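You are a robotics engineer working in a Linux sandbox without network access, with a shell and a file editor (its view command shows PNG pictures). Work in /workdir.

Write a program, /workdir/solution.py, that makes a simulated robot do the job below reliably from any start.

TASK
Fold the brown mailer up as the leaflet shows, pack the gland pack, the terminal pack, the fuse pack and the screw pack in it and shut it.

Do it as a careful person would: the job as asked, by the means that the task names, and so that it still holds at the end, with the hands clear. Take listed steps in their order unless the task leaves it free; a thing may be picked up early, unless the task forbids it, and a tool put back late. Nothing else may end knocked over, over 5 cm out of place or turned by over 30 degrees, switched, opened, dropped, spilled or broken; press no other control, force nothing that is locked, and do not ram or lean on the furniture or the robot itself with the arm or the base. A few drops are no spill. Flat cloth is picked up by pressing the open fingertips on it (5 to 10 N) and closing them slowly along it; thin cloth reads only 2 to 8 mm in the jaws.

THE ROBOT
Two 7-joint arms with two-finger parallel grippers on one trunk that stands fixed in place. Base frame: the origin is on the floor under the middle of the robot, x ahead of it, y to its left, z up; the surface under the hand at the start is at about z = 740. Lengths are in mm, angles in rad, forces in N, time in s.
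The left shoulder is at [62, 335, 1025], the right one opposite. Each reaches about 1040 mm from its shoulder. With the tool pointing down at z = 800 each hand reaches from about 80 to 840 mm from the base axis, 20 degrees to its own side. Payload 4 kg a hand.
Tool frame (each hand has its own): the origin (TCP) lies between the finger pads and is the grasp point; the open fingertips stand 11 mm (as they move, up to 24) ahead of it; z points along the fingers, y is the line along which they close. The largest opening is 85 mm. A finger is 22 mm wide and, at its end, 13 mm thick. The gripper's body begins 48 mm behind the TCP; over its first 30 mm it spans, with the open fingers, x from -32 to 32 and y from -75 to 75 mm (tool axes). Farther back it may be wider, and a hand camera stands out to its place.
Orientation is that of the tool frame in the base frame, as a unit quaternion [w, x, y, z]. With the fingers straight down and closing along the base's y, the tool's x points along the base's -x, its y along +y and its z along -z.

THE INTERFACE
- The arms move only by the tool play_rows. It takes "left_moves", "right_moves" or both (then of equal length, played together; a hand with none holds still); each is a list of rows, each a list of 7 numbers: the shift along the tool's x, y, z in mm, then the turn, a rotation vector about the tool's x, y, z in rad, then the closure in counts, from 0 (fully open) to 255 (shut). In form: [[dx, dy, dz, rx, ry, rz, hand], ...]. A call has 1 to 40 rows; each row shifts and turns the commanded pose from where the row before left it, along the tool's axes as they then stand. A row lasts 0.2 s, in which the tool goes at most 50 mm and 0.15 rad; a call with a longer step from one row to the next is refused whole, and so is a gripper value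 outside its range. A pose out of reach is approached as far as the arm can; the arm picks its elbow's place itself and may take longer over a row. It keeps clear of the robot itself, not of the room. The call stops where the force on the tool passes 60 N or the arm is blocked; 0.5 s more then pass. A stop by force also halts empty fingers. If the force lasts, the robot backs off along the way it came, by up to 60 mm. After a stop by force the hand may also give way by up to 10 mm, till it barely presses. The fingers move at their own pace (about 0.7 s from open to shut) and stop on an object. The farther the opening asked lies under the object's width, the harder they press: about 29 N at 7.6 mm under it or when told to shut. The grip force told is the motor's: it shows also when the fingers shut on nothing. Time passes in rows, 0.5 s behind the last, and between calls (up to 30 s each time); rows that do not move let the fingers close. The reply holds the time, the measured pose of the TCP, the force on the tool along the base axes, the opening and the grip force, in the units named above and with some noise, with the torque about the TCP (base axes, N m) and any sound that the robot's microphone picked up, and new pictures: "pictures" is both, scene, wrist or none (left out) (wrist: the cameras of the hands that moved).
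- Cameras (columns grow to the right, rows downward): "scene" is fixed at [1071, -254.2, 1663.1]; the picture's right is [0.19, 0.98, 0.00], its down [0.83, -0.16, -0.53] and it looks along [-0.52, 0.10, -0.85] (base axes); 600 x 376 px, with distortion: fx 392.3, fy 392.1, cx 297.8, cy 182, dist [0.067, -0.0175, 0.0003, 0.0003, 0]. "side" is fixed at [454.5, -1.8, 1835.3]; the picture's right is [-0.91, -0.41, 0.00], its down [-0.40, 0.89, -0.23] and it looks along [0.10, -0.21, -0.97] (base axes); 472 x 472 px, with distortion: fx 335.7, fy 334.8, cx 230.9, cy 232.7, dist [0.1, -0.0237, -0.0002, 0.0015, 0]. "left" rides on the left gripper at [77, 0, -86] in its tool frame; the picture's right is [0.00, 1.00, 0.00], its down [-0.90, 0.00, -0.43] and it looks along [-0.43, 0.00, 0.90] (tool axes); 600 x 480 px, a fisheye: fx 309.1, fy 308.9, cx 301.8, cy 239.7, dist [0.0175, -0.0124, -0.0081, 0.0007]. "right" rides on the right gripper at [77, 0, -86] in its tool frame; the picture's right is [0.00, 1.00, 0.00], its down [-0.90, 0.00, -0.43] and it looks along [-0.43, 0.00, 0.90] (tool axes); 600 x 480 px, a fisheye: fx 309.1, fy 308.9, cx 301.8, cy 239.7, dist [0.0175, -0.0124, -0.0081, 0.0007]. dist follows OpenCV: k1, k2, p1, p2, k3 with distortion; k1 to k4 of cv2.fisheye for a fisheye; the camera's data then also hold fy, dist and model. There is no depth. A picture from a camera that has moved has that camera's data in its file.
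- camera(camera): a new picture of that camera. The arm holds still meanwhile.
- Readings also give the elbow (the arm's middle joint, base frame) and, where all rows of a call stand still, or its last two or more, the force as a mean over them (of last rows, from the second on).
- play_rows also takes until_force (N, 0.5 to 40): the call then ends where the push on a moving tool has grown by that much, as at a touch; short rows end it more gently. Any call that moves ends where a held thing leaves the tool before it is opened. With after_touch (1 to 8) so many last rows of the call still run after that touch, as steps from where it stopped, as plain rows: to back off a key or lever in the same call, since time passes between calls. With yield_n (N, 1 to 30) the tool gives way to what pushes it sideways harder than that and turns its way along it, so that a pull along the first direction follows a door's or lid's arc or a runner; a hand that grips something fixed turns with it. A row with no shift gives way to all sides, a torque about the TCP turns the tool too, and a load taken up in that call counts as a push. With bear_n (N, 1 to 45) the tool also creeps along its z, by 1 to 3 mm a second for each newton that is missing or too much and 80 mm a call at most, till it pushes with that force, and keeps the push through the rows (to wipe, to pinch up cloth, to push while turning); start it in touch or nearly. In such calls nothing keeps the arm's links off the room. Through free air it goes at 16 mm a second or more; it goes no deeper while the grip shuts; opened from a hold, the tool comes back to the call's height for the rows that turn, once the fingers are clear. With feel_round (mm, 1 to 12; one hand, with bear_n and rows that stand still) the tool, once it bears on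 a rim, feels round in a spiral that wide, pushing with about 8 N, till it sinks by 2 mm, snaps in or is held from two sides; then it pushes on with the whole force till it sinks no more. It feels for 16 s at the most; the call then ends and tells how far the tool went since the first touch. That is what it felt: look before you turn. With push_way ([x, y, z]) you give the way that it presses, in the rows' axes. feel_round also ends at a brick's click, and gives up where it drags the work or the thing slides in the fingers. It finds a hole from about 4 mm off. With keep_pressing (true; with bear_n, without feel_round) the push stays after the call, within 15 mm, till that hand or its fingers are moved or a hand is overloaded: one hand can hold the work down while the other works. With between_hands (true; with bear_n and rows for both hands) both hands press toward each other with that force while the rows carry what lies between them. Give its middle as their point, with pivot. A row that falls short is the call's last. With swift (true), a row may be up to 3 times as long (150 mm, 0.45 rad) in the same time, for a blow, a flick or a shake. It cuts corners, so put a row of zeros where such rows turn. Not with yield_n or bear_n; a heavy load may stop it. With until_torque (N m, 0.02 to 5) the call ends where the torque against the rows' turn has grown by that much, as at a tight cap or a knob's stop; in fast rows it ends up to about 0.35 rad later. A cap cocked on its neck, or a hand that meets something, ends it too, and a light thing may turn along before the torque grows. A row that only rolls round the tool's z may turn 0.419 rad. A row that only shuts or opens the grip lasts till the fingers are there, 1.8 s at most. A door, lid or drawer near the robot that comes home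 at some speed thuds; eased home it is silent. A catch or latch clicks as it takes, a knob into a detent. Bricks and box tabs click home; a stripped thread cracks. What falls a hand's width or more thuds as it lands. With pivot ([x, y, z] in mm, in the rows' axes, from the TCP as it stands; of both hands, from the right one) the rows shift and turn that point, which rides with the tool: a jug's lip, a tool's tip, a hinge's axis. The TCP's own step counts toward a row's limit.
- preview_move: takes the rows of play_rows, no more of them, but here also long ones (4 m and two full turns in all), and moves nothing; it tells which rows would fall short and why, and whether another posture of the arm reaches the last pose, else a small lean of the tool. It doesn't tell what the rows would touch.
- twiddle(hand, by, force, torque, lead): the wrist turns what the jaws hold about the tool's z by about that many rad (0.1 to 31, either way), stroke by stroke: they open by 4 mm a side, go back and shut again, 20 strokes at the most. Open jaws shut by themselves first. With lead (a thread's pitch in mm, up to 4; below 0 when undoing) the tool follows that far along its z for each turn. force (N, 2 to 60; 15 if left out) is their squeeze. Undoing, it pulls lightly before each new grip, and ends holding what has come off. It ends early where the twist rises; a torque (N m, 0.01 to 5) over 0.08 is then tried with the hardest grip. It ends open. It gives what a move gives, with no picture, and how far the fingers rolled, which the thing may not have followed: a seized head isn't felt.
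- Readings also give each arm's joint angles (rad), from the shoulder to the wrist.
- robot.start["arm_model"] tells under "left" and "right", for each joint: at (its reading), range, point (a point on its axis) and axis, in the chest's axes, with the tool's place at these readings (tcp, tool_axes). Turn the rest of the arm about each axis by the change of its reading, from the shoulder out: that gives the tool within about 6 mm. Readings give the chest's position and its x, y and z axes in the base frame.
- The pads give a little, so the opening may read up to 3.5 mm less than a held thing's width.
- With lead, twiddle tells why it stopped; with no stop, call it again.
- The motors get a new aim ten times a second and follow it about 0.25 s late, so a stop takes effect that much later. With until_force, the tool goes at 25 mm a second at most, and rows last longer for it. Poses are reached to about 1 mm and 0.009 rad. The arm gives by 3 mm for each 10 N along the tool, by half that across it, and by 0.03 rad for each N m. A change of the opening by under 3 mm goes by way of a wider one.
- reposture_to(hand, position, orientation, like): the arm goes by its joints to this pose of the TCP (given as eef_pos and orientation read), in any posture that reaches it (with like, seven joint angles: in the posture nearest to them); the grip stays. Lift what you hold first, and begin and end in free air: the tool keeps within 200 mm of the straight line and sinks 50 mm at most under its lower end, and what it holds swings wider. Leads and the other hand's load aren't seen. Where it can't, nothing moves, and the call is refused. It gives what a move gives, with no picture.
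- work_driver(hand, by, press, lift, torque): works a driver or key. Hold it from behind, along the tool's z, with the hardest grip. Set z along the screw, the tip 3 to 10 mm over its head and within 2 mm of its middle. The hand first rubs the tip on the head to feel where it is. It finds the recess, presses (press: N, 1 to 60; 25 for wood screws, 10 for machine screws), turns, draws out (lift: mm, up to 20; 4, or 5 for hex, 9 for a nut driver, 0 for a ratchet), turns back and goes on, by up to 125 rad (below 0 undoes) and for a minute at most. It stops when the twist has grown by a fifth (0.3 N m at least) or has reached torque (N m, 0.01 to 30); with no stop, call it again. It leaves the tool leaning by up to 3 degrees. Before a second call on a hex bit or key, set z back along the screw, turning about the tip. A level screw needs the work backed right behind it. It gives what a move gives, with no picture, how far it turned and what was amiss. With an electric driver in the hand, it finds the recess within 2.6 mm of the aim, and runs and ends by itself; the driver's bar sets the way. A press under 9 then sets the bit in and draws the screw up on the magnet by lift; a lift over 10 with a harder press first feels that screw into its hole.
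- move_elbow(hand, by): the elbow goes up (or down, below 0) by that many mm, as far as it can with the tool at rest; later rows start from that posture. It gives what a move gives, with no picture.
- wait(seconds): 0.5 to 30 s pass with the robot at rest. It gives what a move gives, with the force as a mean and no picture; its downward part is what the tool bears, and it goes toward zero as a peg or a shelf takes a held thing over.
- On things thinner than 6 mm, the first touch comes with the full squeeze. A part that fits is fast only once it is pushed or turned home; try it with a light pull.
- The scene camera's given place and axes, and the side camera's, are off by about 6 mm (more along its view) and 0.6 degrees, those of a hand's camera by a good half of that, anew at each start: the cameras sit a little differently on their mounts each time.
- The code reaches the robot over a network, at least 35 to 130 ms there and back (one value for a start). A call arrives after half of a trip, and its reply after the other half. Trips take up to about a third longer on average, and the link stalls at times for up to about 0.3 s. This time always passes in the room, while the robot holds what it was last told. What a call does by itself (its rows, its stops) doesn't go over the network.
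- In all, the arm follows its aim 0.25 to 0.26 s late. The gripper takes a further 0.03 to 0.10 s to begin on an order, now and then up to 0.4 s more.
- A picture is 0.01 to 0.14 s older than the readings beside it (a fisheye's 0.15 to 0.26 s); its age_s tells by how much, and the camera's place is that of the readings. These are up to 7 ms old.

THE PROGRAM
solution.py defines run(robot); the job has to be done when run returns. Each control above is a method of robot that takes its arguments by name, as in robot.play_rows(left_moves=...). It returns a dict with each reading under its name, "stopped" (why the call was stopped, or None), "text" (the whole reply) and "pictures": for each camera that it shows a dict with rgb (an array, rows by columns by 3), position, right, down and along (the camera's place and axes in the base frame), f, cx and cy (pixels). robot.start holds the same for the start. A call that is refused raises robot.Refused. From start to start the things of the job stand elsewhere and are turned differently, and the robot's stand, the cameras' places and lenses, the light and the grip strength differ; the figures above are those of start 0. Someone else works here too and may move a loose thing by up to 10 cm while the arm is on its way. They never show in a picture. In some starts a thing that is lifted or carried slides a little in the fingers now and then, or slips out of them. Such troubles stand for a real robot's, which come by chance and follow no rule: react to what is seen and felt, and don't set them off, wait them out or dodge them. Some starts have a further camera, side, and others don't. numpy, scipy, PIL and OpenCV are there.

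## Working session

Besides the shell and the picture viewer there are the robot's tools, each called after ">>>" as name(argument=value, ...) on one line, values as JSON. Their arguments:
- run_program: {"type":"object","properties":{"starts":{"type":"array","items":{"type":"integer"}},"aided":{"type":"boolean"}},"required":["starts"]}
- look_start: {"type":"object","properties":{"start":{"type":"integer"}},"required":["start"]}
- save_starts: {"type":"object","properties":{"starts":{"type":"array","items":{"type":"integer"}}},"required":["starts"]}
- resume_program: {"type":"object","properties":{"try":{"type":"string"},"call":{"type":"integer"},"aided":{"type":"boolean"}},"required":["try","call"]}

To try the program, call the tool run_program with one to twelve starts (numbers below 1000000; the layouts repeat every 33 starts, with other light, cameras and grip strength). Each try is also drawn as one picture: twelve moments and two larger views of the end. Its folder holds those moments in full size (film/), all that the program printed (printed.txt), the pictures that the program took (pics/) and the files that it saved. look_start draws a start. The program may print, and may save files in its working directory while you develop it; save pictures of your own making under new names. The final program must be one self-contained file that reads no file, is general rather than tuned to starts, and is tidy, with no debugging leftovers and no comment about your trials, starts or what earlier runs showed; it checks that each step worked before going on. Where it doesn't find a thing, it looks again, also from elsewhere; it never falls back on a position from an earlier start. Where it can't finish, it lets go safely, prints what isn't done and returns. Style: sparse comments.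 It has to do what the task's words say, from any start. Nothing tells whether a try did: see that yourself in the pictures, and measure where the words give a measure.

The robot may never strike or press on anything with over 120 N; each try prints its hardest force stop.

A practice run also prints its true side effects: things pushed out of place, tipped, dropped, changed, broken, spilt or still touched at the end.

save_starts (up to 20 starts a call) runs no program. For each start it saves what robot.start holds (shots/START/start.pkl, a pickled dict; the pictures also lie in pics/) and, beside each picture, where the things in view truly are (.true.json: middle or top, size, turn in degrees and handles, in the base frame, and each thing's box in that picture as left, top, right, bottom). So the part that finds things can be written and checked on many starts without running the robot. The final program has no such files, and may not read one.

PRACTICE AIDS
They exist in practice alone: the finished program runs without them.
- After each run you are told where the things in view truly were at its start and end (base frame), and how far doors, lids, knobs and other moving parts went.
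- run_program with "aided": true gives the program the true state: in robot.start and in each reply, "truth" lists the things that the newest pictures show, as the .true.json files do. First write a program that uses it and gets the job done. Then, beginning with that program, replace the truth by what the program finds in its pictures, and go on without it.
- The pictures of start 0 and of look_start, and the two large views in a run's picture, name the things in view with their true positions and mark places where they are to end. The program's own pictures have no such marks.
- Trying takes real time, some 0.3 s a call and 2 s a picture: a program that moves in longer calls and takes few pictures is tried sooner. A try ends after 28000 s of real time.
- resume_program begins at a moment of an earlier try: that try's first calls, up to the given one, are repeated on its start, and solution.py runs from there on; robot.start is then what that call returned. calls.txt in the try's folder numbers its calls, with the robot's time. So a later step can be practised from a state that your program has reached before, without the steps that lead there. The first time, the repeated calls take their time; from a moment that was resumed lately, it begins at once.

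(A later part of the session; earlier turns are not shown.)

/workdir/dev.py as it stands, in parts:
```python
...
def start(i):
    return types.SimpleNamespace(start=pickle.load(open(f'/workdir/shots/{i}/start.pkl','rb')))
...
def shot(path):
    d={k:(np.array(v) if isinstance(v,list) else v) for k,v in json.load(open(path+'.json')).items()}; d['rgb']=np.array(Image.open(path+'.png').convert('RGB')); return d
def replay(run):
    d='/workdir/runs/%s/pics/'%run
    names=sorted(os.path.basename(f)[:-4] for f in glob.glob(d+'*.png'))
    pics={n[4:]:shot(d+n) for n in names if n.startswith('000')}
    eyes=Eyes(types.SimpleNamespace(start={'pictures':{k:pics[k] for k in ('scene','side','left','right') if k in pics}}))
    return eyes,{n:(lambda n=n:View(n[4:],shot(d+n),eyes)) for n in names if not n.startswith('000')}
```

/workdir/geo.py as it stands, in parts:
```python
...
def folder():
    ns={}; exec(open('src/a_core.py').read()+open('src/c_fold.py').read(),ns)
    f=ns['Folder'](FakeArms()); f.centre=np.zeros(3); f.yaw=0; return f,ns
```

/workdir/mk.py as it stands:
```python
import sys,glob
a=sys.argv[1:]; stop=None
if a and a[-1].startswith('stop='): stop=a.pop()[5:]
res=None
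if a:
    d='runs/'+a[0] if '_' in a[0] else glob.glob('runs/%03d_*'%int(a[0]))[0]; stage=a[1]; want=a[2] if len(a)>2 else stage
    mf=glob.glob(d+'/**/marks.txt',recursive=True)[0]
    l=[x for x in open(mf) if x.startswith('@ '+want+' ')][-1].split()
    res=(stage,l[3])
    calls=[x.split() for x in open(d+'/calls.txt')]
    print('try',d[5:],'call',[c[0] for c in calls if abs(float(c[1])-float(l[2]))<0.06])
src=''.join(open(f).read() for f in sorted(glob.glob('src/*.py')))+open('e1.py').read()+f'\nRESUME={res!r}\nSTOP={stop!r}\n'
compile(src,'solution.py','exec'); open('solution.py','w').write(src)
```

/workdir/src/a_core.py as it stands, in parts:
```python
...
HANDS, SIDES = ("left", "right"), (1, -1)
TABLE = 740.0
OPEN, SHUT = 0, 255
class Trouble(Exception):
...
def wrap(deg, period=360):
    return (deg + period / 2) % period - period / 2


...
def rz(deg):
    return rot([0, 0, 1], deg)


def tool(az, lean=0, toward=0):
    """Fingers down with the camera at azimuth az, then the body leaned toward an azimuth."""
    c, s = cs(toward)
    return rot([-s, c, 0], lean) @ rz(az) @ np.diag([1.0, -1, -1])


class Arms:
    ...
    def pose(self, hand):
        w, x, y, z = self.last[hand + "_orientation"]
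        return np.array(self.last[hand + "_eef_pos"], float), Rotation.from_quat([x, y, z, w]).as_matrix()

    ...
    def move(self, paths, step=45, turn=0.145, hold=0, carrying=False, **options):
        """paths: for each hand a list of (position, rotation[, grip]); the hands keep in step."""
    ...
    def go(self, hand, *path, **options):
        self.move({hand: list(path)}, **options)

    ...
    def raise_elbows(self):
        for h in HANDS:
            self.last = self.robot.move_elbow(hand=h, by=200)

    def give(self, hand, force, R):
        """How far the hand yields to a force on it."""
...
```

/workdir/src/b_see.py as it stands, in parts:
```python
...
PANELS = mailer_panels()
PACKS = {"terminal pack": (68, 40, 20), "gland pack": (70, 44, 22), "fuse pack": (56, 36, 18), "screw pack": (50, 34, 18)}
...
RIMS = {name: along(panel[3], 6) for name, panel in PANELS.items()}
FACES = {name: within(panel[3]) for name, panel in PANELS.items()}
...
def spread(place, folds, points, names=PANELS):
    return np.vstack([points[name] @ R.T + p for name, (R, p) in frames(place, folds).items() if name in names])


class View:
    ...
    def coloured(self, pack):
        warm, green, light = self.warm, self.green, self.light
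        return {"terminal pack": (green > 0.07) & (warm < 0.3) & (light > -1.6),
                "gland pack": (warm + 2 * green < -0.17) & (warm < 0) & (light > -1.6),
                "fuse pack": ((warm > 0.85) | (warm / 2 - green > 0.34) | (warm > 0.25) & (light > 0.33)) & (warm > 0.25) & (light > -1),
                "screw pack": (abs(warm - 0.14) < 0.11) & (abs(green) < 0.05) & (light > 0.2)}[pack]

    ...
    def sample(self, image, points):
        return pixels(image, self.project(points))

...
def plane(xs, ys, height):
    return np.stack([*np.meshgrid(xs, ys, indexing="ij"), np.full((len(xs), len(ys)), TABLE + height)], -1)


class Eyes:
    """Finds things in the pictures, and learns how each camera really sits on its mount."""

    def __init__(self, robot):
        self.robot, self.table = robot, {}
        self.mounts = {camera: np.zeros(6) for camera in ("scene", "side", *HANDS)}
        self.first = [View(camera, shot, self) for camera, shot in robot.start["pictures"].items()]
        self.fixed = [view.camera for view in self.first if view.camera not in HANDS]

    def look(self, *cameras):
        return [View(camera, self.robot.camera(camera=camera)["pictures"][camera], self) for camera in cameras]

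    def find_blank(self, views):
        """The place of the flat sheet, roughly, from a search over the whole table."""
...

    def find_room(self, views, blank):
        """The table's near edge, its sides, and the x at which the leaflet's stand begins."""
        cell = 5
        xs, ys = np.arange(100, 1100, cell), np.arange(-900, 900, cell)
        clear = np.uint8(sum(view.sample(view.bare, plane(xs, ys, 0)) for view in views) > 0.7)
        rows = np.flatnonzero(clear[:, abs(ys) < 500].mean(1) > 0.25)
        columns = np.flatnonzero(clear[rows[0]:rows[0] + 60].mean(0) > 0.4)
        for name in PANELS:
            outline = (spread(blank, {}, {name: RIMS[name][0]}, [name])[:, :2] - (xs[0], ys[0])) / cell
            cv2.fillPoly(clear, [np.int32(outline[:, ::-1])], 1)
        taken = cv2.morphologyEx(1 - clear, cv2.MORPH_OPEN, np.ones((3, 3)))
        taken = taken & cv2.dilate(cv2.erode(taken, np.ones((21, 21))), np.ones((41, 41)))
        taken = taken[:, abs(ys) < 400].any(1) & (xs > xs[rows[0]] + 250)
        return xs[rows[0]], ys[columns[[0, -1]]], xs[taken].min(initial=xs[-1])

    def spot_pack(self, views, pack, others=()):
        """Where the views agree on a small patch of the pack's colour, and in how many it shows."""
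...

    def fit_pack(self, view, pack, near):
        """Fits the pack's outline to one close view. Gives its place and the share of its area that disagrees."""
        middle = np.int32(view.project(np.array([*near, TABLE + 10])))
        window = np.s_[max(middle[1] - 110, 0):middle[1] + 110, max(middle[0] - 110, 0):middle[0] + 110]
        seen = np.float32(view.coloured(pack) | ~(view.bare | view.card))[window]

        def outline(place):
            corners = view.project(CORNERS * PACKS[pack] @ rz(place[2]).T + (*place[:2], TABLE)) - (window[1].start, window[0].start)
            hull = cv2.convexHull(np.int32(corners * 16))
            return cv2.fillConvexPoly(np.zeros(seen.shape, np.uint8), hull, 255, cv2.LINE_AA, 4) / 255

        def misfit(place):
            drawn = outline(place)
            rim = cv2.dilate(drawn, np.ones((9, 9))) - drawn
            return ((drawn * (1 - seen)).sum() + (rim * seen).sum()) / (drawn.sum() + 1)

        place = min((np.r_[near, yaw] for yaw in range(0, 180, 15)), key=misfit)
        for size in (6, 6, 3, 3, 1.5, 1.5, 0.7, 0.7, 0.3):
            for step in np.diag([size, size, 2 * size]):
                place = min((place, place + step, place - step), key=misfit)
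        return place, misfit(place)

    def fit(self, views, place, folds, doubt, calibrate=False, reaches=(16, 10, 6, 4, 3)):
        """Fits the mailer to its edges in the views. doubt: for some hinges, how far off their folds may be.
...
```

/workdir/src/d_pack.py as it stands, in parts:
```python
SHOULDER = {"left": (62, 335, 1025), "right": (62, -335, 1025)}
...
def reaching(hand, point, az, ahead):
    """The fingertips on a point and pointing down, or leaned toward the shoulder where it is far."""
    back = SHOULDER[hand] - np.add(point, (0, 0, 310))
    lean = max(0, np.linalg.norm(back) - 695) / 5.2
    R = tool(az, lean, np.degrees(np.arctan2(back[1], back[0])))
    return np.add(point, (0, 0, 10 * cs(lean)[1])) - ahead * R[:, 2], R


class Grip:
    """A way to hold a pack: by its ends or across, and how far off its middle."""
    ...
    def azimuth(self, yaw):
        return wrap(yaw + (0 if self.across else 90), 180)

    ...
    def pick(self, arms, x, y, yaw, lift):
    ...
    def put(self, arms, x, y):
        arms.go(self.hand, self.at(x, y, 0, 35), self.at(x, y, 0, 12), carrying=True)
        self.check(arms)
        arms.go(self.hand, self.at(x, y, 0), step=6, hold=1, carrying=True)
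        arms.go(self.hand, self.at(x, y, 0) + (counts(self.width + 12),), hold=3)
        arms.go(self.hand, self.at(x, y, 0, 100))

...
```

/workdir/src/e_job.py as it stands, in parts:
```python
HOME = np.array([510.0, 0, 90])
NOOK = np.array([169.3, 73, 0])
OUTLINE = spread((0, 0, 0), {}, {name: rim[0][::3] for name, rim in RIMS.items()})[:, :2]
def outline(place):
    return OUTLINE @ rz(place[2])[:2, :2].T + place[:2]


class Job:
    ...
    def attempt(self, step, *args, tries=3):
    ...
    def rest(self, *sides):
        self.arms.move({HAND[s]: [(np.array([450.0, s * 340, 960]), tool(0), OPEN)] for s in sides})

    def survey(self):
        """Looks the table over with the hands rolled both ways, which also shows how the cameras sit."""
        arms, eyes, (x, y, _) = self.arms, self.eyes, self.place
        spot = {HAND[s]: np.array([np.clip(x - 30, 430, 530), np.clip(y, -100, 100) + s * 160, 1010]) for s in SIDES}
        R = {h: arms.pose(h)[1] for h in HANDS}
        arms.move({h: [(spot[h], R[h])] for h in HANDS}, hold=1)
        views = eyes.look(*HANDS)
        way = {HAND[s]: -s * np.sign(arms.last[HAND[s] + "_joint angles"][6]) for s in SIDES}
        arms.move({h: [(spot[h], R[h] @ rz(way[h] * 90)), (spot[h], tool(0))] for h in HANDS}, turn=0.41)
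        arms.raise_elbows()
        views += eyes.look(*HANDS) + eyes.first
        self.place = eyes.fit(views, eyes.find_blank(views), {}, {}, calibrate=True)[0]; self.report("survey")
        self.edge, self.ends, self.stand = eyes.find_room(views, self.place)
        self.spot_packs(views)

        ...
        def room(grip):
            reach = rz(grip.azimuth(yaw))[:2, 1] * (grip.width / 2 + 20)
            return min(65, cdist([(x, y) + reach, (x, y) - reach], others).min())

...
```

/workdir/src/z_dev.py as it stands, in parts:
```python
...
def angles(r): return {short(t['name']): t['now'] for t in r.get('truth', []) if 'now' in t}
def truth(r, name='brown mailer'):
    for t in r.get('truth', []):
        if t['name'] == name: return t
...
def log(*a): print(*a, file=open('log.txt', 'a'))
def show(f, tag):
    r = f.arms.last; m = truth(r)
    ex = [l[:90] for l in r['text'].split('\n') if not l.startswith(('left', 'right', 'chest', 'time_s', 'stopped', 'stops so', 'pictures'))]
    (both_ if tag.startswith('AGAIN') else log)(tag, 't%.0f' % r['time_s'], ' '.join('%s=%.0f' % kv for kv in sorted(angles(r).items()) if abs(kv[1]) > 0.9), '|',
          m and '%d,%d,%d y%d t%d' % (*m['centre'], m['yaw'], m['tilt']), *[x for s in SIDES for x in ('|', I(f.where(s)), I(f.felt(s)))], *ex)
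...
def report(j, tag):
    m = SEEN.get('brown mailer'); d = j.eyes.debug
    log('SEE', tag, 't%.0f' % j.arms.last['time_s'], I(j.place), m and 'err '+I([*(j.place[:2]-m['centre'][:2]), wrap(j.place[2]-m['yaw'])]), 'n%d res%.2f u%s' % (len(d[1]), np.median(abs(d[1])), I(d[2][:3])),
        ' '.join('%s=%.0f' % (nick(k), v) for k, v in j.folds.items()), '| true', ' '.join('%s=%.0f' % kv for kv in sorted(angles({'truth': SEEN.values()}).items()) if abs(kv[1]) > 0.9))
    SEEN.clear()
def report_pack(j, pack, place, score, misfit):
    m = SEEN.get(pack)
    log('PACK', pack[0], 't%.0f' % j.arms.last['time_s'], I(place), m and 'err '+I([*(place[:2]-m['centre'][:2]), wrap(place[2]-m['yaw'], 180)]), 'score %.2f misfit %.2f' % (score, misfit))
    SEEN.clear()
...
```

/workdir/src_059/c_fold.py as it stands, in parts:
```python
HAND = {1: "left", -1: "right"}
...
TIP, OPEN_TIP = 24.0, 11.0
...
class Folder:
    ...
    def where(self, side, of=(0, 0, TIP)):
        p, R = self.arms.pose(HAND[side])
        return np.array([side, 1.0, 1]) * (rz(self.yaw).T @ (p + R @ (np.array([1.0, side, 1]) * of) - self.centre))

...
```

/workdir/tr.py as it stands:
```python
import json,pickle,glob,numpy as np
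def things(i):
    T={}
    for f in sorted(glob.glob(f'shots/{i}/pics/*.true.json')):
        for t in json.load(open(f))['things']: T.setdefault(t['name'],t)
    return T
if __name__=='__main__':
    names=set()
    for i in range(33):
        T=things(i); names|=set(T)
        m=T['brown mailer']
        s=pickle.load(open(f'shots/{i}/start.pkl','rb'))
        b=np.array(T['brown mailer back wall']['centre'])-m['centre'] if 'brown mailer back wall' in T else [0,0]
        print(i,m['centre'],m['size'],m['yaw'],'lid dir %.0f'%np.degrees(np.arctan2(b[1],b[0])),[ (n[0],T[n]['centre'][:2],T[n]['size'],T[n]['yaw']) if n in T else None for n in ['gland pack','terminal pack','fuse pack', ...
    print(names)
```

```bash
cd /workdir; for s in 2 6 11; do echo "=== $s"; cut -c1-170 $(find runs/061_start$s -name log.txt) | sed 's/ | true.*//' ; done
```

```text
=== 2
-- survey
SEE survey t11 (543.4 -37.7 310.2) err (-2.6 -0.7 -1.8) n2199 res0.26 u(0.3 0.2 0.1) 
-- clear
PACK t t19 (356.1 -180.9 -9.6) err (-1.9 1.1 -0.6) score 0.94 misfit 0.08
PACK g t36 (462.6 321.3 54.0) err (-4.4 2.3 0.0) score 0.84 misfit 0.07
PACK f t52 (308.0 216.8 126.6) err (-3.0 1.8 -1.4) score 0.74 misfit 0.17
PACK s t71 (522.3 -331.5 158.2) err (-1.7 2.5 -0.8) score 0.61 misfit 0.11
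-- home
SEE sheet t85 (620.4 -109.8 330.4) err (1.4 -0.8 -0.6) n815 res0.27 u(0.4 0.2 0.1) 
down t93  | 625,-116,742 y-28 t0 | (-178.9 83.3 -0.2) (-1.1 0.4 3.7) | (-179.1 -82.3 2.6) (0.7 -2.4 11.8)
squeeze t94  | 624,-111,741 y-28 t0 | (-170.0 74.5 0.0) (-5.2 3.6 5.9) | (-169.4 -72.4 2.7) (-3.3 -2.9 9.3)
carried t99  | 569,-22,741 y-7 t0 | (-331.8 23.7 0.0) (-1.2 1.4 2.1) | (-35.7 59.3 2.5) (-1.4 -5.6 13.0)
SEE sheet t103 (575.4 -19.0 352.9) err (1.4 -1.0 -0.1) n902 res0.33 u(0.4 0.2 0.1) 
down t111 rLW=2 | 581,-13,741 y-7 t0 | (178.6 83.3 2.7) (-0.8 1.1 3.9) | (177.1 -82.0 0.0) (0.7 -0.5 6.2)
squeeze t113 rLW=2 | 576,-18,742 y-7 t0 | (171.4 76.5 2.2) (7.0 3.9 3.3) | (170.4 -76.0 -0.1) (8.5 -7.5 11.2)
TROUBLE in home stopped in row 31 (left hand): the arm was blocked (hand on something outside); the commanded pose is now the measured one
at t119 rLW=2 | 504,-12,742 y59 t0 | (-72.5 189.6 4.4) (7.3 -0.8 -2.4) | (-7.5 -150.8 2.9) (-0.8 0.5 0.8) heard: thud, thud, thud
[0.691, 0.817, 0.546, 1.747, -0.543, 0.696, -1.229] [-0.017, 0.935, -0.565, 1.52, 0.592, 0.869, 0.73]
=== 6
-- survey
SEE survey t11 (608.2 106.9 234.7) err (16.2 9.9 -4.3) n1980 res0.29 u(0.4 0.6 0.1) 
-- clear
PACK t t20 (633.0 -130.0 59.2) err (3.0 5.0 0.2) score 0.91 misfit 0.08
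PACK g t38 (427.8 235.2 91.4) err (1.8 5.2 0.4) score 0.88 misfit 0.05
PACK s t56 (434.8 -151.8 66.0) err (2.8 5.2 -2.0) score 0.66 misfit 0.06
-- home
SEE sheet t74 (578.2 69.1 250.2) err (2.2 6.1 0.2) n898 res1.21 u(0.3 0.3 0.1) 
down t83  | 578,59,743 y-109 t1 | (-177.6 -82.0 -0.1) (-0.0 0.3 3.8) | (-178.3 83.3 2.5) (0.3 -1.2 6.1)
squeeze t85 lOW=1 | 579,65,743 y-110 t1 | (-168.0 -73.7 -0.1) (-2.2 -2.7 1.9) | (-169.9 75.9 2.7) (-2.6 2.7 6.1)
carried t91 lBE=-1 lLW=-2 | 567,-29,742 y-116 t0 | (-46.3 119.5 3.0) (-0.3 0.1 4.9) | (-203.9 -147.8 2.2) (-0.2 0.0 -0.0)
SEE sheet t95 (571.4 -25.5 244.3) err (4.4 4.5 -0.7) n881 res1.13 u(0.2 0.3 0.1) 
down t103  | 567,-32,743 y-115 t1 | (-177.4 -82.7 -0.2) (0.3 -1.2 4.2) | (-178.7 82.4 -0.1) (-1.4 -1.0 5.5)
squeeze t105  | 568,-28,742 y-115 t1 | (-172.7 -76.2 0.1) (-8.3 -6.9 7.3) | (-173.8 78.1 -0.2) (-9.4 6.1 5.4)
TROUBLE in home stopped in row 11 (left hand): the force on the tool passed its limit at 60 N (the readings are from after the stop); the commanded pose is now the measur
at t107 lOW=-2 | 522,-23,742 y-125 t0 | (-175.0 -84.9 1.0) (0.1 -1.9 7.8) | (-181.7 -46.2 3.2) (1.2 -0.5 0.5)
[0.288, 0.859, -0.031, 1.513, 0.042, 0.773, -1.141] [0.478, 0.681, 0.127, 1.958, -0.161, 0.496, 0.567]
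=== 11
-- survey
SEE survey t10 (352.3 -40.3 273.8) err (-0.7 -1.3 -0.2) n2184 res0.19 u(0.2 0.2 0.1) 
-- clear
PACK t t19 (503.7 -305.5 123.0) err (0.7 -0.5 0.0) score 0.93 misfit 0.05
PACK g t36 (512.7 292.3 138.8) err (-1.3 -1.7 0.8) score 0.89 misfit 0.07
PACK f t53 (316.5 281.8 131.4) err (-0.5 -0.2 -0.6) score 0.78 misfit 0.19
PACK s t70 (299.1 -326.7 117.0) err (-0.9 -0.7 0.0) score 0.44 misfit 0.05
AGAIN the screw pack isn't held as it should be t78  | 353,-39,741 y-86 t0 | (-373.6 123.6 195.0) (-0.0 -0.2 0.1) | (-282.2 -72.6 5.8) (0.1 -0.1 0.3)
PACK s t85 (295.2 -423.0 106.6) err (-0.8 0.0 -0.4) score 0.47 misfit 0.09
PACK s t87 (416.3 -633.2 84.0) err (120.3 -210.2 -23.0) score 0.42 misfit 0.37
PACK s t94 (295.2 -423.3 108.0) err (-0.8 -0.3 1.0) score 0.44 misfit 0.05
-- home
SEE sheet t111 (352.5 -40.5 273.8) err (-0.5 -1.5 -0.2) n1039 res0.19 u(0.2 0.2 0.1) 
down t119  | 353,-39,741 y-86 t0 | (-177.7 82.5 0.0) (0.5 0.9 2.2) | (-178.7 -82.0 0.0) (-0.9 0.5 2.8)
squeeze t121  | 353,-41,741 y-86 t0 | (-170.4 76.2 -0.1) (-5.9 4.2 4.9) | (-171.7 -75.1 -0.2) (-8.4 -4.0 5.7)
carried t128  | 448,0,742 y0 t0 | (-120.3 -67.6 -0.2) (-5.6 -3.5 6.4) | (-52.3 264.5 0.2) (-2.4 4.5 0.0)
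SEE sheet t132 (448.2 -0.6 0.6) err (0.2 -0.6 -0.4) n1049 res0.22 u(0.2 0.2 0.1) 
down t141  | 448,0,741 y1 t0 | (178.0 82.1 -0.2) (-0.2 0.1 1.5) | (178.2 -81.5 -0.2) (1.0 -1.8 5.4)
squeeze t142  | 447,0,741 y0 t0 | (170.5 75.5 0.1) (5.7 2.7 0.8) | (172.0 -74.9 -0.1) (6.5 -5.8 5.9)
carried t149 lFE=1 rBE=2 | 511,0,742 y90 t0 | (-8.3 171.1 2.1) (-0.1 4.8 5.6) | (-133.3 -171.7 2.1) (0.6 -5.7 7.4)
SEE sheet t154 (511.3 -1.3 90.7) err (-0.7 -0.3 -0.3) n1133 res0.19 u(0.1 0.2 0.1) 
-- calibrate
SEE calibrated t166 (511.0 -1.4 90.7) err (-1.0 -0.4 -0.3) n1328 res0.18 u(0.2 0.2 0.0) 
```

View /workdir/runs/061_start2/film.png

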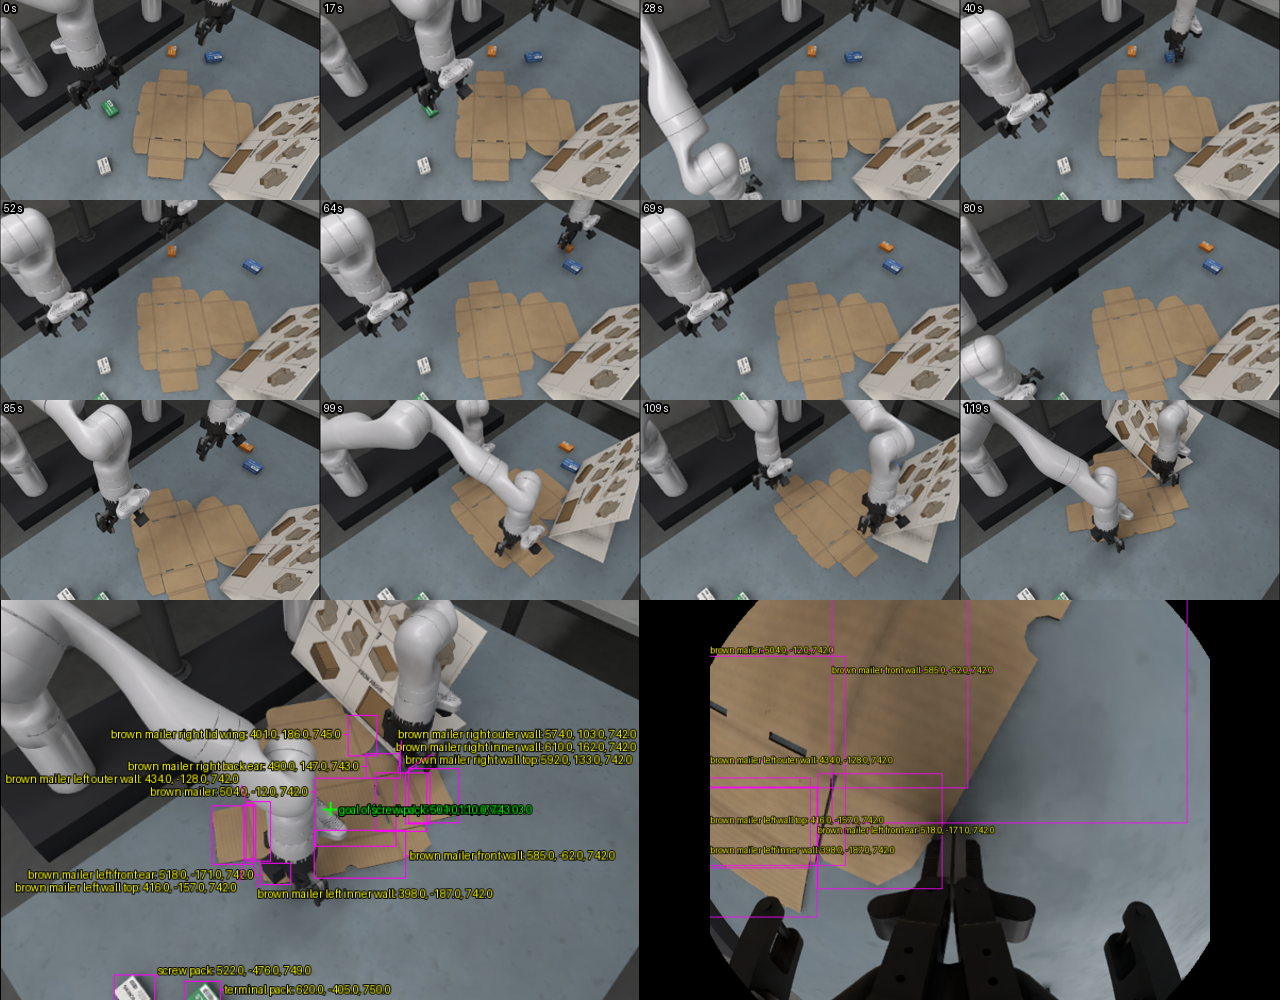

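```bash
cd /workdir
cat > t10.py <<'E'
from dev import *
out=[]
for s in (2,6,17,23,27,30):
    eyes=Eyes(start(s)); m=things(s)['brown mailer']; pl=np.r_[m['centre'][:2],m['yaw']]
    o=outline(pl); c=o[o[:,0].argmax()]; row=[]
    for v in eyes.first:
        if v.camera=='scene': continue
        P=plane(c[0]+np.arange(-110,70,1.),c[1]+np.arange(-170,170,1.),3)
        im=np.uint8(v.sample(v.shot['rgb'],P)).copy()
        for a in o: cv2.circle(im,(int(a[1]-c[1]+170),int(a[0]-c[0]+110)),1,(255,0,0),-1)
        cv2.putText(im,'%d %s %d %d'%(s,v.camera,*c),(2,12),0,.45,(0,255,255)); row.append(im)
    out.append(np.hstack(row))
Image.fromarray(np.vstack(out)).save('v/a.png')
E
python3 t10.py
```

```text
(no output)
```

View /workdir/v/a.png

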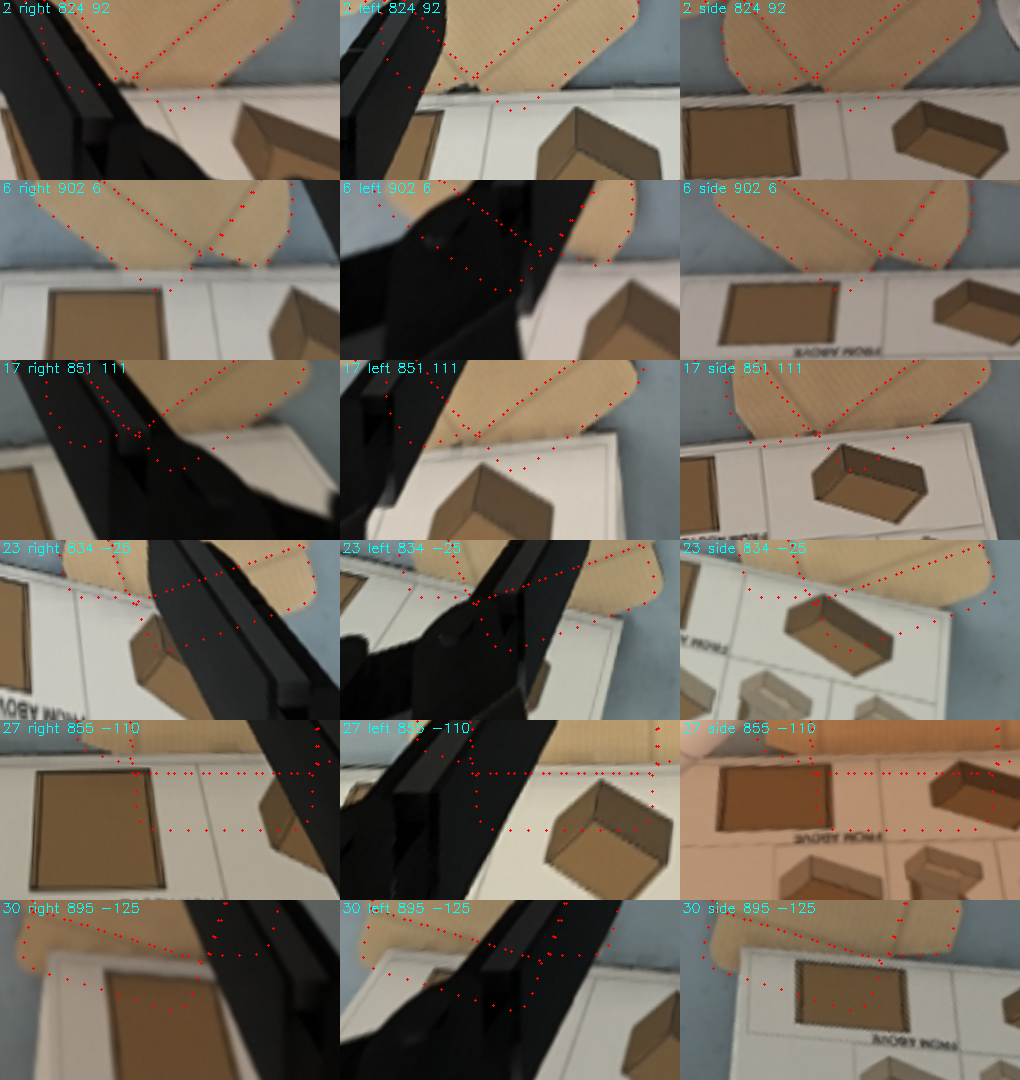

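```bash
cd /workdir; python3 - <<'E'
s=open('src/b_see.py').read()
a=s.index('    def find_room'); b=s.index('    def fit_pack')
s=s[:a]+'''    def spot_pack(self, views, pack, allowed):
        """Where the views agree on a small patch of the pack's colour, and in about how many it shows."""
        radius = CELL * np.hypot(*np.mgrid[-12:13, -12:13])
        middle, ring = (np.float32(part) / part.sum() for part in (radius < 22, (radius > 48) & (radius < 60)))
        points, score = plane(XS, YS, PACKS[pack][2] - 3), 0
        for view in views:
            colour, bare, card = (view.sample(image, points) for image in (view.coloured(pack), view.bare, view.card))
            around = np.maximum(cv2.filter2D(bare + card - 2 * colour, -1, ring), 0)
            score = score + cv2.filter2D(colour, -1, middle) * around ** 2 - 0.5 * cv2.filter2D(bare * (1 - colour), -1, middle)
        score = score.ravel() * allowed
        return SPOTS[score.argmax()], score.max()

'''+s[b:]
s=s.replace('''class Eyes:''','''CELL = 5
XS, YS = np.arange(100, 1100, CELL), np.arange(-900, 900, CELL)
SPOTS = plane(XS, YS, 0)[..., :2].reshape(-1, 2)


class Room:
    """The table's near edge and ends, and where the leaflet's stand begins."""

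    def __init__(self, views, blank):
        clear = np.uint8(sum(view.sample(view.bare, plane(XS, YS, 0)) for view in views) > 0.7)
        first = np.argmax(clear[:, abs(YS) < 500].mean(1) > 0.25)
        self.edge, self.ends = XS[first], YS[clear[first:first + 60].mean(0) > 0.4][[0, -1]]
        for name in PANELS:
            rim = (spread(blank, {}, {name: RIMS[name][0]}, [name])[:, :2] - (XS[0], YS[0])) / CELL
            cv2.fillPoly(clear, [np.int32(rim[:, ::-1])], 1)
        taken = cv2.morphologyEx(1 - clear, cv2.MORPH_OPEN, np.ones((3, 3)))
        taken[:first + 50], taken[:, abs(YS) > 480] = 0, 0
        taken = np.pad(taken, 1)
        taken = (taken & cv2.dilate(cv2.erode(taken, np.ones((19, 19))), np.ones((37, 37))))[1:-1, 1:-1]
        taken[np.argmax(taken.any(1)) + 22:] = 0
        if taken.any():
            cv2.fillConvexPoly(taken, cv2.convexHull(cv2.findNonZero(taken)), 1)
        self.front = np.where(taken.any(0), XS[taken.argmax(0)], XS[-1])
        self.stand = self.front.min()

    def overlap(self, points):
        """How far each point lies beyond the stand's foot."""
        return points[:, 0] - np.interp(points[:, 1], YS, self.front)

    def open(self, margin):
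        """Which of the spots lie on the table, that far from its edges and from the stand."""
        x, y = SPOTS.T
        return (x > self.edge + margin) & (y > self.ends[0] + margin) & (y < self.ends[1] - margin) & np.all(
            [self.overlap(SPOTS + (0, aside)) < -margin for aside in (-margin, 0, margin)], 0)


class Eyes:''')
open('src/b_see.py','w').write(s)

s=open('src/e_job.py').read()
a=s.index('    def survey')
s=s[:a].replace('169.3, 73, 0','171.3, 75.6, 0')+'''    def unwind(self):
        """Rolls the wrists from their stops to the middle of their range."""
        arms, paths = self.arms, {}
        for s, h in HAND.items():
            p, R = np.array([480.0, s * 200, 1010]), arms.pose(h)[1]
            paths[h] = [(p, R), (p, R @ rz(-90 * s * np.sign(arms.last[h + "_joint angles"][6]))), (p, tool(0))]
        arms.move(paths, turn=0.149)
        arms.raise_elbows()

    def survey(self):
        """Looks the table over with the hands rolled both ways, which also shows how the cameras sit."""
        arms, eyes, (x, y, _), views = self.arms, self.eyes, self.place, []
        spot = {s: np.array([np.clip(x, 470, 560), np.clip(y, -80, 80) + s * 190, 980]) for s in SIDES}
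        for az in (-85, 85):
            arms.move({HAND[s]: [(spot[s], tool(0), OPEN)] for s in SIDES}, turn=0.149)
            arms.move({HAND[s]: [(spot[s], tool(s * az))] for s in SIDES}, turn=0.149, hold=2)
            views += eyes.look(*HANDS)
        views += eyes.look(*eyes.fixed)
        self.place = eyes.find_blank(views)
        self.room = Room(views, self.place)
        self.place = eyes.fit(views, self.place, {}, {}, calibrate=not self.caught())[0]; self.report("survey")
        self.room = Room(views, self.place); log("ROOM", self.room.edge, self.room.ends, self.room.stand, self.room.overlap(outline(self.place)).max().round())
        self.spot_packs(views)

    def caught(self):
        return self.room.overlap(outline(self.place)).max() > -6

    def spot_packs(self, views):
        allowed = self.room.open(15)
        for pack in PACKS:
            near, score = self.eyes.spot_pack(views, pack, allowed)
            if score > 0.6 and pack not in self.packed:
                self.packs[pack] = near
                allowed = allowed & (cdist(SPOTS, [near])[:, 0] > 40)
        log("SPOT", *self.packs.values())

    def others(self, pack):
        return np.array([at for name, at in self.packs.items() if name != pack] + [(0, 0)])

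    def look_round(self):
        self.rest(*SIDES)
        self.arms.move({HAND[s]: [(np.array([480.0, s * 330, 1060]), tool(0))] for s in SIDES}, hold=2)
        self.spot_packs(self.eyes.look(*HANDS, *self.eyes.fixed))

    def sight(self, hand, pack):
        """Hovers over a pack till it is seen to lie right below."""
        for _ in range(5):
            if pack in self.packs:
                aim = self.packs[pack]
                self.arms.go(hand, reaching(hand, (*aim, TABLE + 120), 0, OPEN_TIP) + (OPEN,), hold=2)
                view, = self.eyes.look(hand)
                allowed = self.room.open(0) & (cdist(SPOTS, [aim])[:, 0] < 150) & (cdist(SPOTS, self.others(pack)).min(1) > 36)
                near, score = self.eyes.spot_pack([view], pack, allowed)
                place, misfit = self.eyes.fit_pack(view, pack, near); self.report_pack(pack, place, score, misfit)
                if score > 0.15 and misfit < 0.35:
                    self.packs[pack] = place[:2]
                    if np.linalg.norm(place[:2] - aim) < 30:
                        return place
                    continue
            self.look_round()
        raise Trouble(f"the {pack} wasn't found")

    def legs(self):
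        """The way to slide the flat sheet home: for each leg, the nooks to hold it by and the places it passes."""
        (x, y, yaw), room, legs = self.place, self.room, []
        off = wrap(yaw - HOME[2])
        for goal in (0,) if abs(off) < 98 else (90 * np.sign(off), 0):
            nook = NOOK * (1, 1 if wrap((off + goal) / 2, 180) < 0 else -1, 1)
            path = []
            for yaw in HOME[2] + np.linspace(off, goal, int(abs(goal - off) / 7) + 2):
                nearest = room.edge + max(100, 24 + abs((rz(yaw) @ nook)[0]))
                farthest = room.stand - 25 - outline(np.r_[0, 0, yaw])[:, 0].max()
                path.append(np.r_[min(max(HOME[0], nearest), farthest), HOME[1], yaw])
            start = np.r_[x, y, path[0][2]]
            if self.caught():
                return [(nook, [start, start - (min(room.overlap(outline(start)).max() + 25, x - room.edge - 100), 0, 0)])]
            legs.append((nook, [start, np.r_[min(x, path[0][0]), start[1:]], *path]))
            (x, y, _), off = path[-1], goal
        return legs

    def in_the_way(self, points, folding=True):
        """Which of the points the sheet would sweep over, or the hands as they fold it."""
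        places = [place for _, path in self.legs() for a, b in zip(path, path[1:]) for place in np.linspace(a, b, 4)]
        swept = cKDTree(np.vstack([outline(place) for place in places])).query(points, distance_upper_bound=60)[0] < 60
        x, y = abs(points - HOME[:2]).T
        return swept | folding & ((points[:, 0] < HOME[0] + 190) & (y < 350) | (x < 90) & (y < 465))

    def park(self, pack):
        side = 1 if self.packs.get(pack, (0, 0))[1] > 0 else -1
        hand = HAND[side]
        self.rest(-side)
        (x, y, yaw), others = self.sight(hand, pack), self.others(pack)

        def elbow_room(grip):
            reach = rz(grip.azimuth(yaw))[:2, 1] * (grip.width / 2 + 20)
            return min(65, cdist([(x, y) + reach, (x, y) - reach], others).min())

        spots = SPOTS[self.room.open(60) & (cdist(SPOTS, others).min(1) > 115) & (cdist(SPOTS, [SHOULDER[hand][:2]])[:, 0] < 675)]
        spots = spots[~(self.in_the_way(spots) | self.in_the_way(spots - (0, side * 15)) | self.in_the_way(spots - (15, 0)))]
        if not len(spots):
            raise Trouble(f"there is no room to set the {pack} aside")
        spot = spots[cdist(spots, [(600, side * 450), (x, y)]).dot((1, 0.4)).argmin()]
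        grip = max((Grip(hand, pack, across) for across in (True, False)), key=elbow_room)
        grip.pick(self.arms, x, y, yaw, 35)
        grip.put(self.arms, *spot)
        self.packs[pack] = spot

    def misplaced(self, pack):
        if pack not in self.packs:
            return True
        at = self.packs[pack][None]
        return self.in_the_way(at, not self.caught())[0] or not self.caught() and cdist(at, self.others(pack)).min() < 100

    def slide(self):
        """Slides the sheet along the next leg, with a fingertip in each of two opposite nooks of its outline."""
        arms, eyes, (nook, path) = self.arms, self.eyes, self.legs()[0]
        facing = wrap((path[0][2] + path[-1][2]) / 2, 180)

        def poses(place, height, gap=0, squeeze=0):
            Q, found = rz(place[2]), {}
            for corner in (nook, -nook):
                hand = HAND[1 if (Q @ corner)[1] > 0 else -1]
                point = np.r_[place[:2], TABLE + height] + Q @ (corner + gap * np.sign(corner))
                p, R = reaching(hand, point, wrap(place[2] - facing, 180) + facing, TIP)
                found[hand] = p + arms.give(hand, -squeeze * Q @ corner / np.linalg.norm(corner), R), R, SHUT
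            return found

        def through(*stops, **options):
            arms.move({h: [poses(*stop)[h] for stop in stops] for h in HANDS}, **options)

        through((path[0], 80, 12))
        arms.raise_elbows()
        through((path[0], 30, 12), hold=2)
        views = eyes.look(*eyes.fixed, *HANDS)
        self.place = eyes.fit(views, eyes.find_blank(views), {}, {})[0]; self.report("near")
        shift = np.r_[self.place[:2] - path[0][:2], wrap(self.place[2] - path[0][2])]
        if np.any(abs(shift) > (35, 35, 12)):
            return through((path[0], 120, 12))
        path[0] = path[0] + shift
        through((path[0], 8, 12), (path[0], -3.5, 12), step=9); self.folder.show("down")
        through((path[0], -3.5, 0, 4), step=5, hold=1); self.folder.show("squeeze")
        if max(arms.pose(h)[0][2] + TIP * arms.pose(h)[1][2, 2] - poses(path[0], 0)[h][0][2] - TIP * arms.aim[h][1][2, 2] for h in HANDS) < 1.6:
            through(*[(place, -3.5, 0, 4) for place in path], step=22, hold=2); self.folder.show("carried")
            self.place = path[0] = path[-1]
        through((path[0], -1), (path[0], -1, 4), (path[0], 120, 6), step=20)

    def push_off_leaflet(self):
        """Holds the sheet down and pushes the leaflet's stand off the part that is caught under it."""
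        arms, points = self.arms, outline(self.place)
        depth = self.room.overlap(points)
        y = np.average(points[:, 1], weights=np.maximum(depth + 7, 0))
        foot = np.interp(y, YS, self.room.front)
        side = 1 if y > self.place[1] else -1
        inner = spread(self.place, {}, FACES, ("base", "back"))[:, :2]
        inner = inner[cdist(inner, points[:, :2]).min(1) > 0]
        hold = np.array([(u, v) for u in (-50, 0, 50) for v in (-70, -20, 30)]) @ rz(self.place[2])[:2, :2].T + self.place[:2]
        hold = hold[cdist(hold, [(foot - 400, y)]).argmin()]
        holder, pusher, R, lean = HAND[-side], HAND[side], tool(0, 12, -side * 90), tool(0, 35, 180 - side * 20)

        def held(height, force=0):
            return np.r_[hold, TABLE + height] - R @ (0, -side * 42, OPEN_TIP) + arms.give(holder, np.array([0, 0, -force]), R), R, OPEN

        def pushing(x, height):
            return np.array([x, y, TABLE + height]) - lean @ (11, 0, TIP), lean, SHUT

        R = tool(0)
        self.rest(side)
        arms.go(holder, held(120), held(12))
        arms.go(holder, held(3, 30), step=8, hold=1); self.folder.show("held")
        arms.go(pusher, pushing(foot - 60, 110), pushing(foot - 35, 20))
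        arms.go(pusher, pushing(foot + depth.max() + 28, 20), step=8, hold=1); self.folder.show("pushed")
        arms.go(pusher, pushing(foot - 35, 25), pushing(foot - 80, 130))
        self.rest(side)
        arms.go(holder, held(8), held(120))

    def bring_home(self):
        drawn = False
        for _ in range(14):
            self.survey()
            off = np.r_[self.place[:2] - HOME[:2], wrap(self.place[2] - HOME[2])]
            if self.caught() and drawn:
                self.attempt(self.push_off_leaflet, tries=2)
            elif any(map(self.misplaced, PACKS)):
                for pack in filter(self.misplaced, PACKS):
                    self.attempt(self.park, pack)
            elif np.any(abs(off) > (6, 12, 2.5)):
                drawn = self.caught()
                self.attempt(self.slide, tries=1)
            else:
                return
        raise Trouble("the sheet couldn't be brought before the robot")
'''
s=s.replace('''        inner = spread(self.place, {}, FACES, ("base", "back"))[:, :2]
        inner = inner[cdist(inner, points[:, :2]).min(1) > 0]
''','').replace("tool(0, 12, -side * 90), tool(0, 35","tool(0), tool(0, 35").replace("        R = tool(0)\n        self.rest(side)","        self.rest(side)").replace("R @ (0, -side * 42, OPEN_TIP)","R @ (0, 0, OPEN_TIP)")
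open('src/e_job.py','w').write(s)
E
cat > e1.py <<'E'
STAGES=[('unwind',Job.unwind),('home',Job.bring_home)]
E
python3 mk.py; cat > t9.py <<'E'
from dev import *
for s in (2,6,9,11,28,32):
    eyes,V=replay('060_start%d'%s)
    views=[f() for f in V.values()]+eyes.first
    b=eyes.fit(views,eyes.find_blank(views),{},{})[0]; r=Room(views,b)
    print(s,r.edge,r.ends,r.stand,r.overlap(outline(b)).max(),YS[r.front<1090][[0,-1]],r.front[r.front<1090][::8])
E
python3 t9.py
```

```text
2 245 [-600  705] 795 33.83432944856429 [-130  310] [820 810 810 805 800 800 795 795 800 800 805 875]
6 345 [-550  740] 870 27.706009883473143 [-180  260] [940 890 885 880 875 875 870 870 875 875 880 900]
9 340 [-680  640] 875 -35.252674402225466 [-190  235] [910 905 900 895 895 890 885 880 880 875 875]
11 245 [-785  540] 715 -95.15245924628937 [-400   35] [805 715 720 725 735 740 745 755 760 770 775]
28 295 [-705  610] 775 5.719397407574547 [-195  260] [850 830 825 815 810 805 795 790 785 780 775 820]
32 395 [-705  615] 920 -95.97305039900152 [-195  225] [925 920 925 930 940 945 950 955 960 965 975]
```

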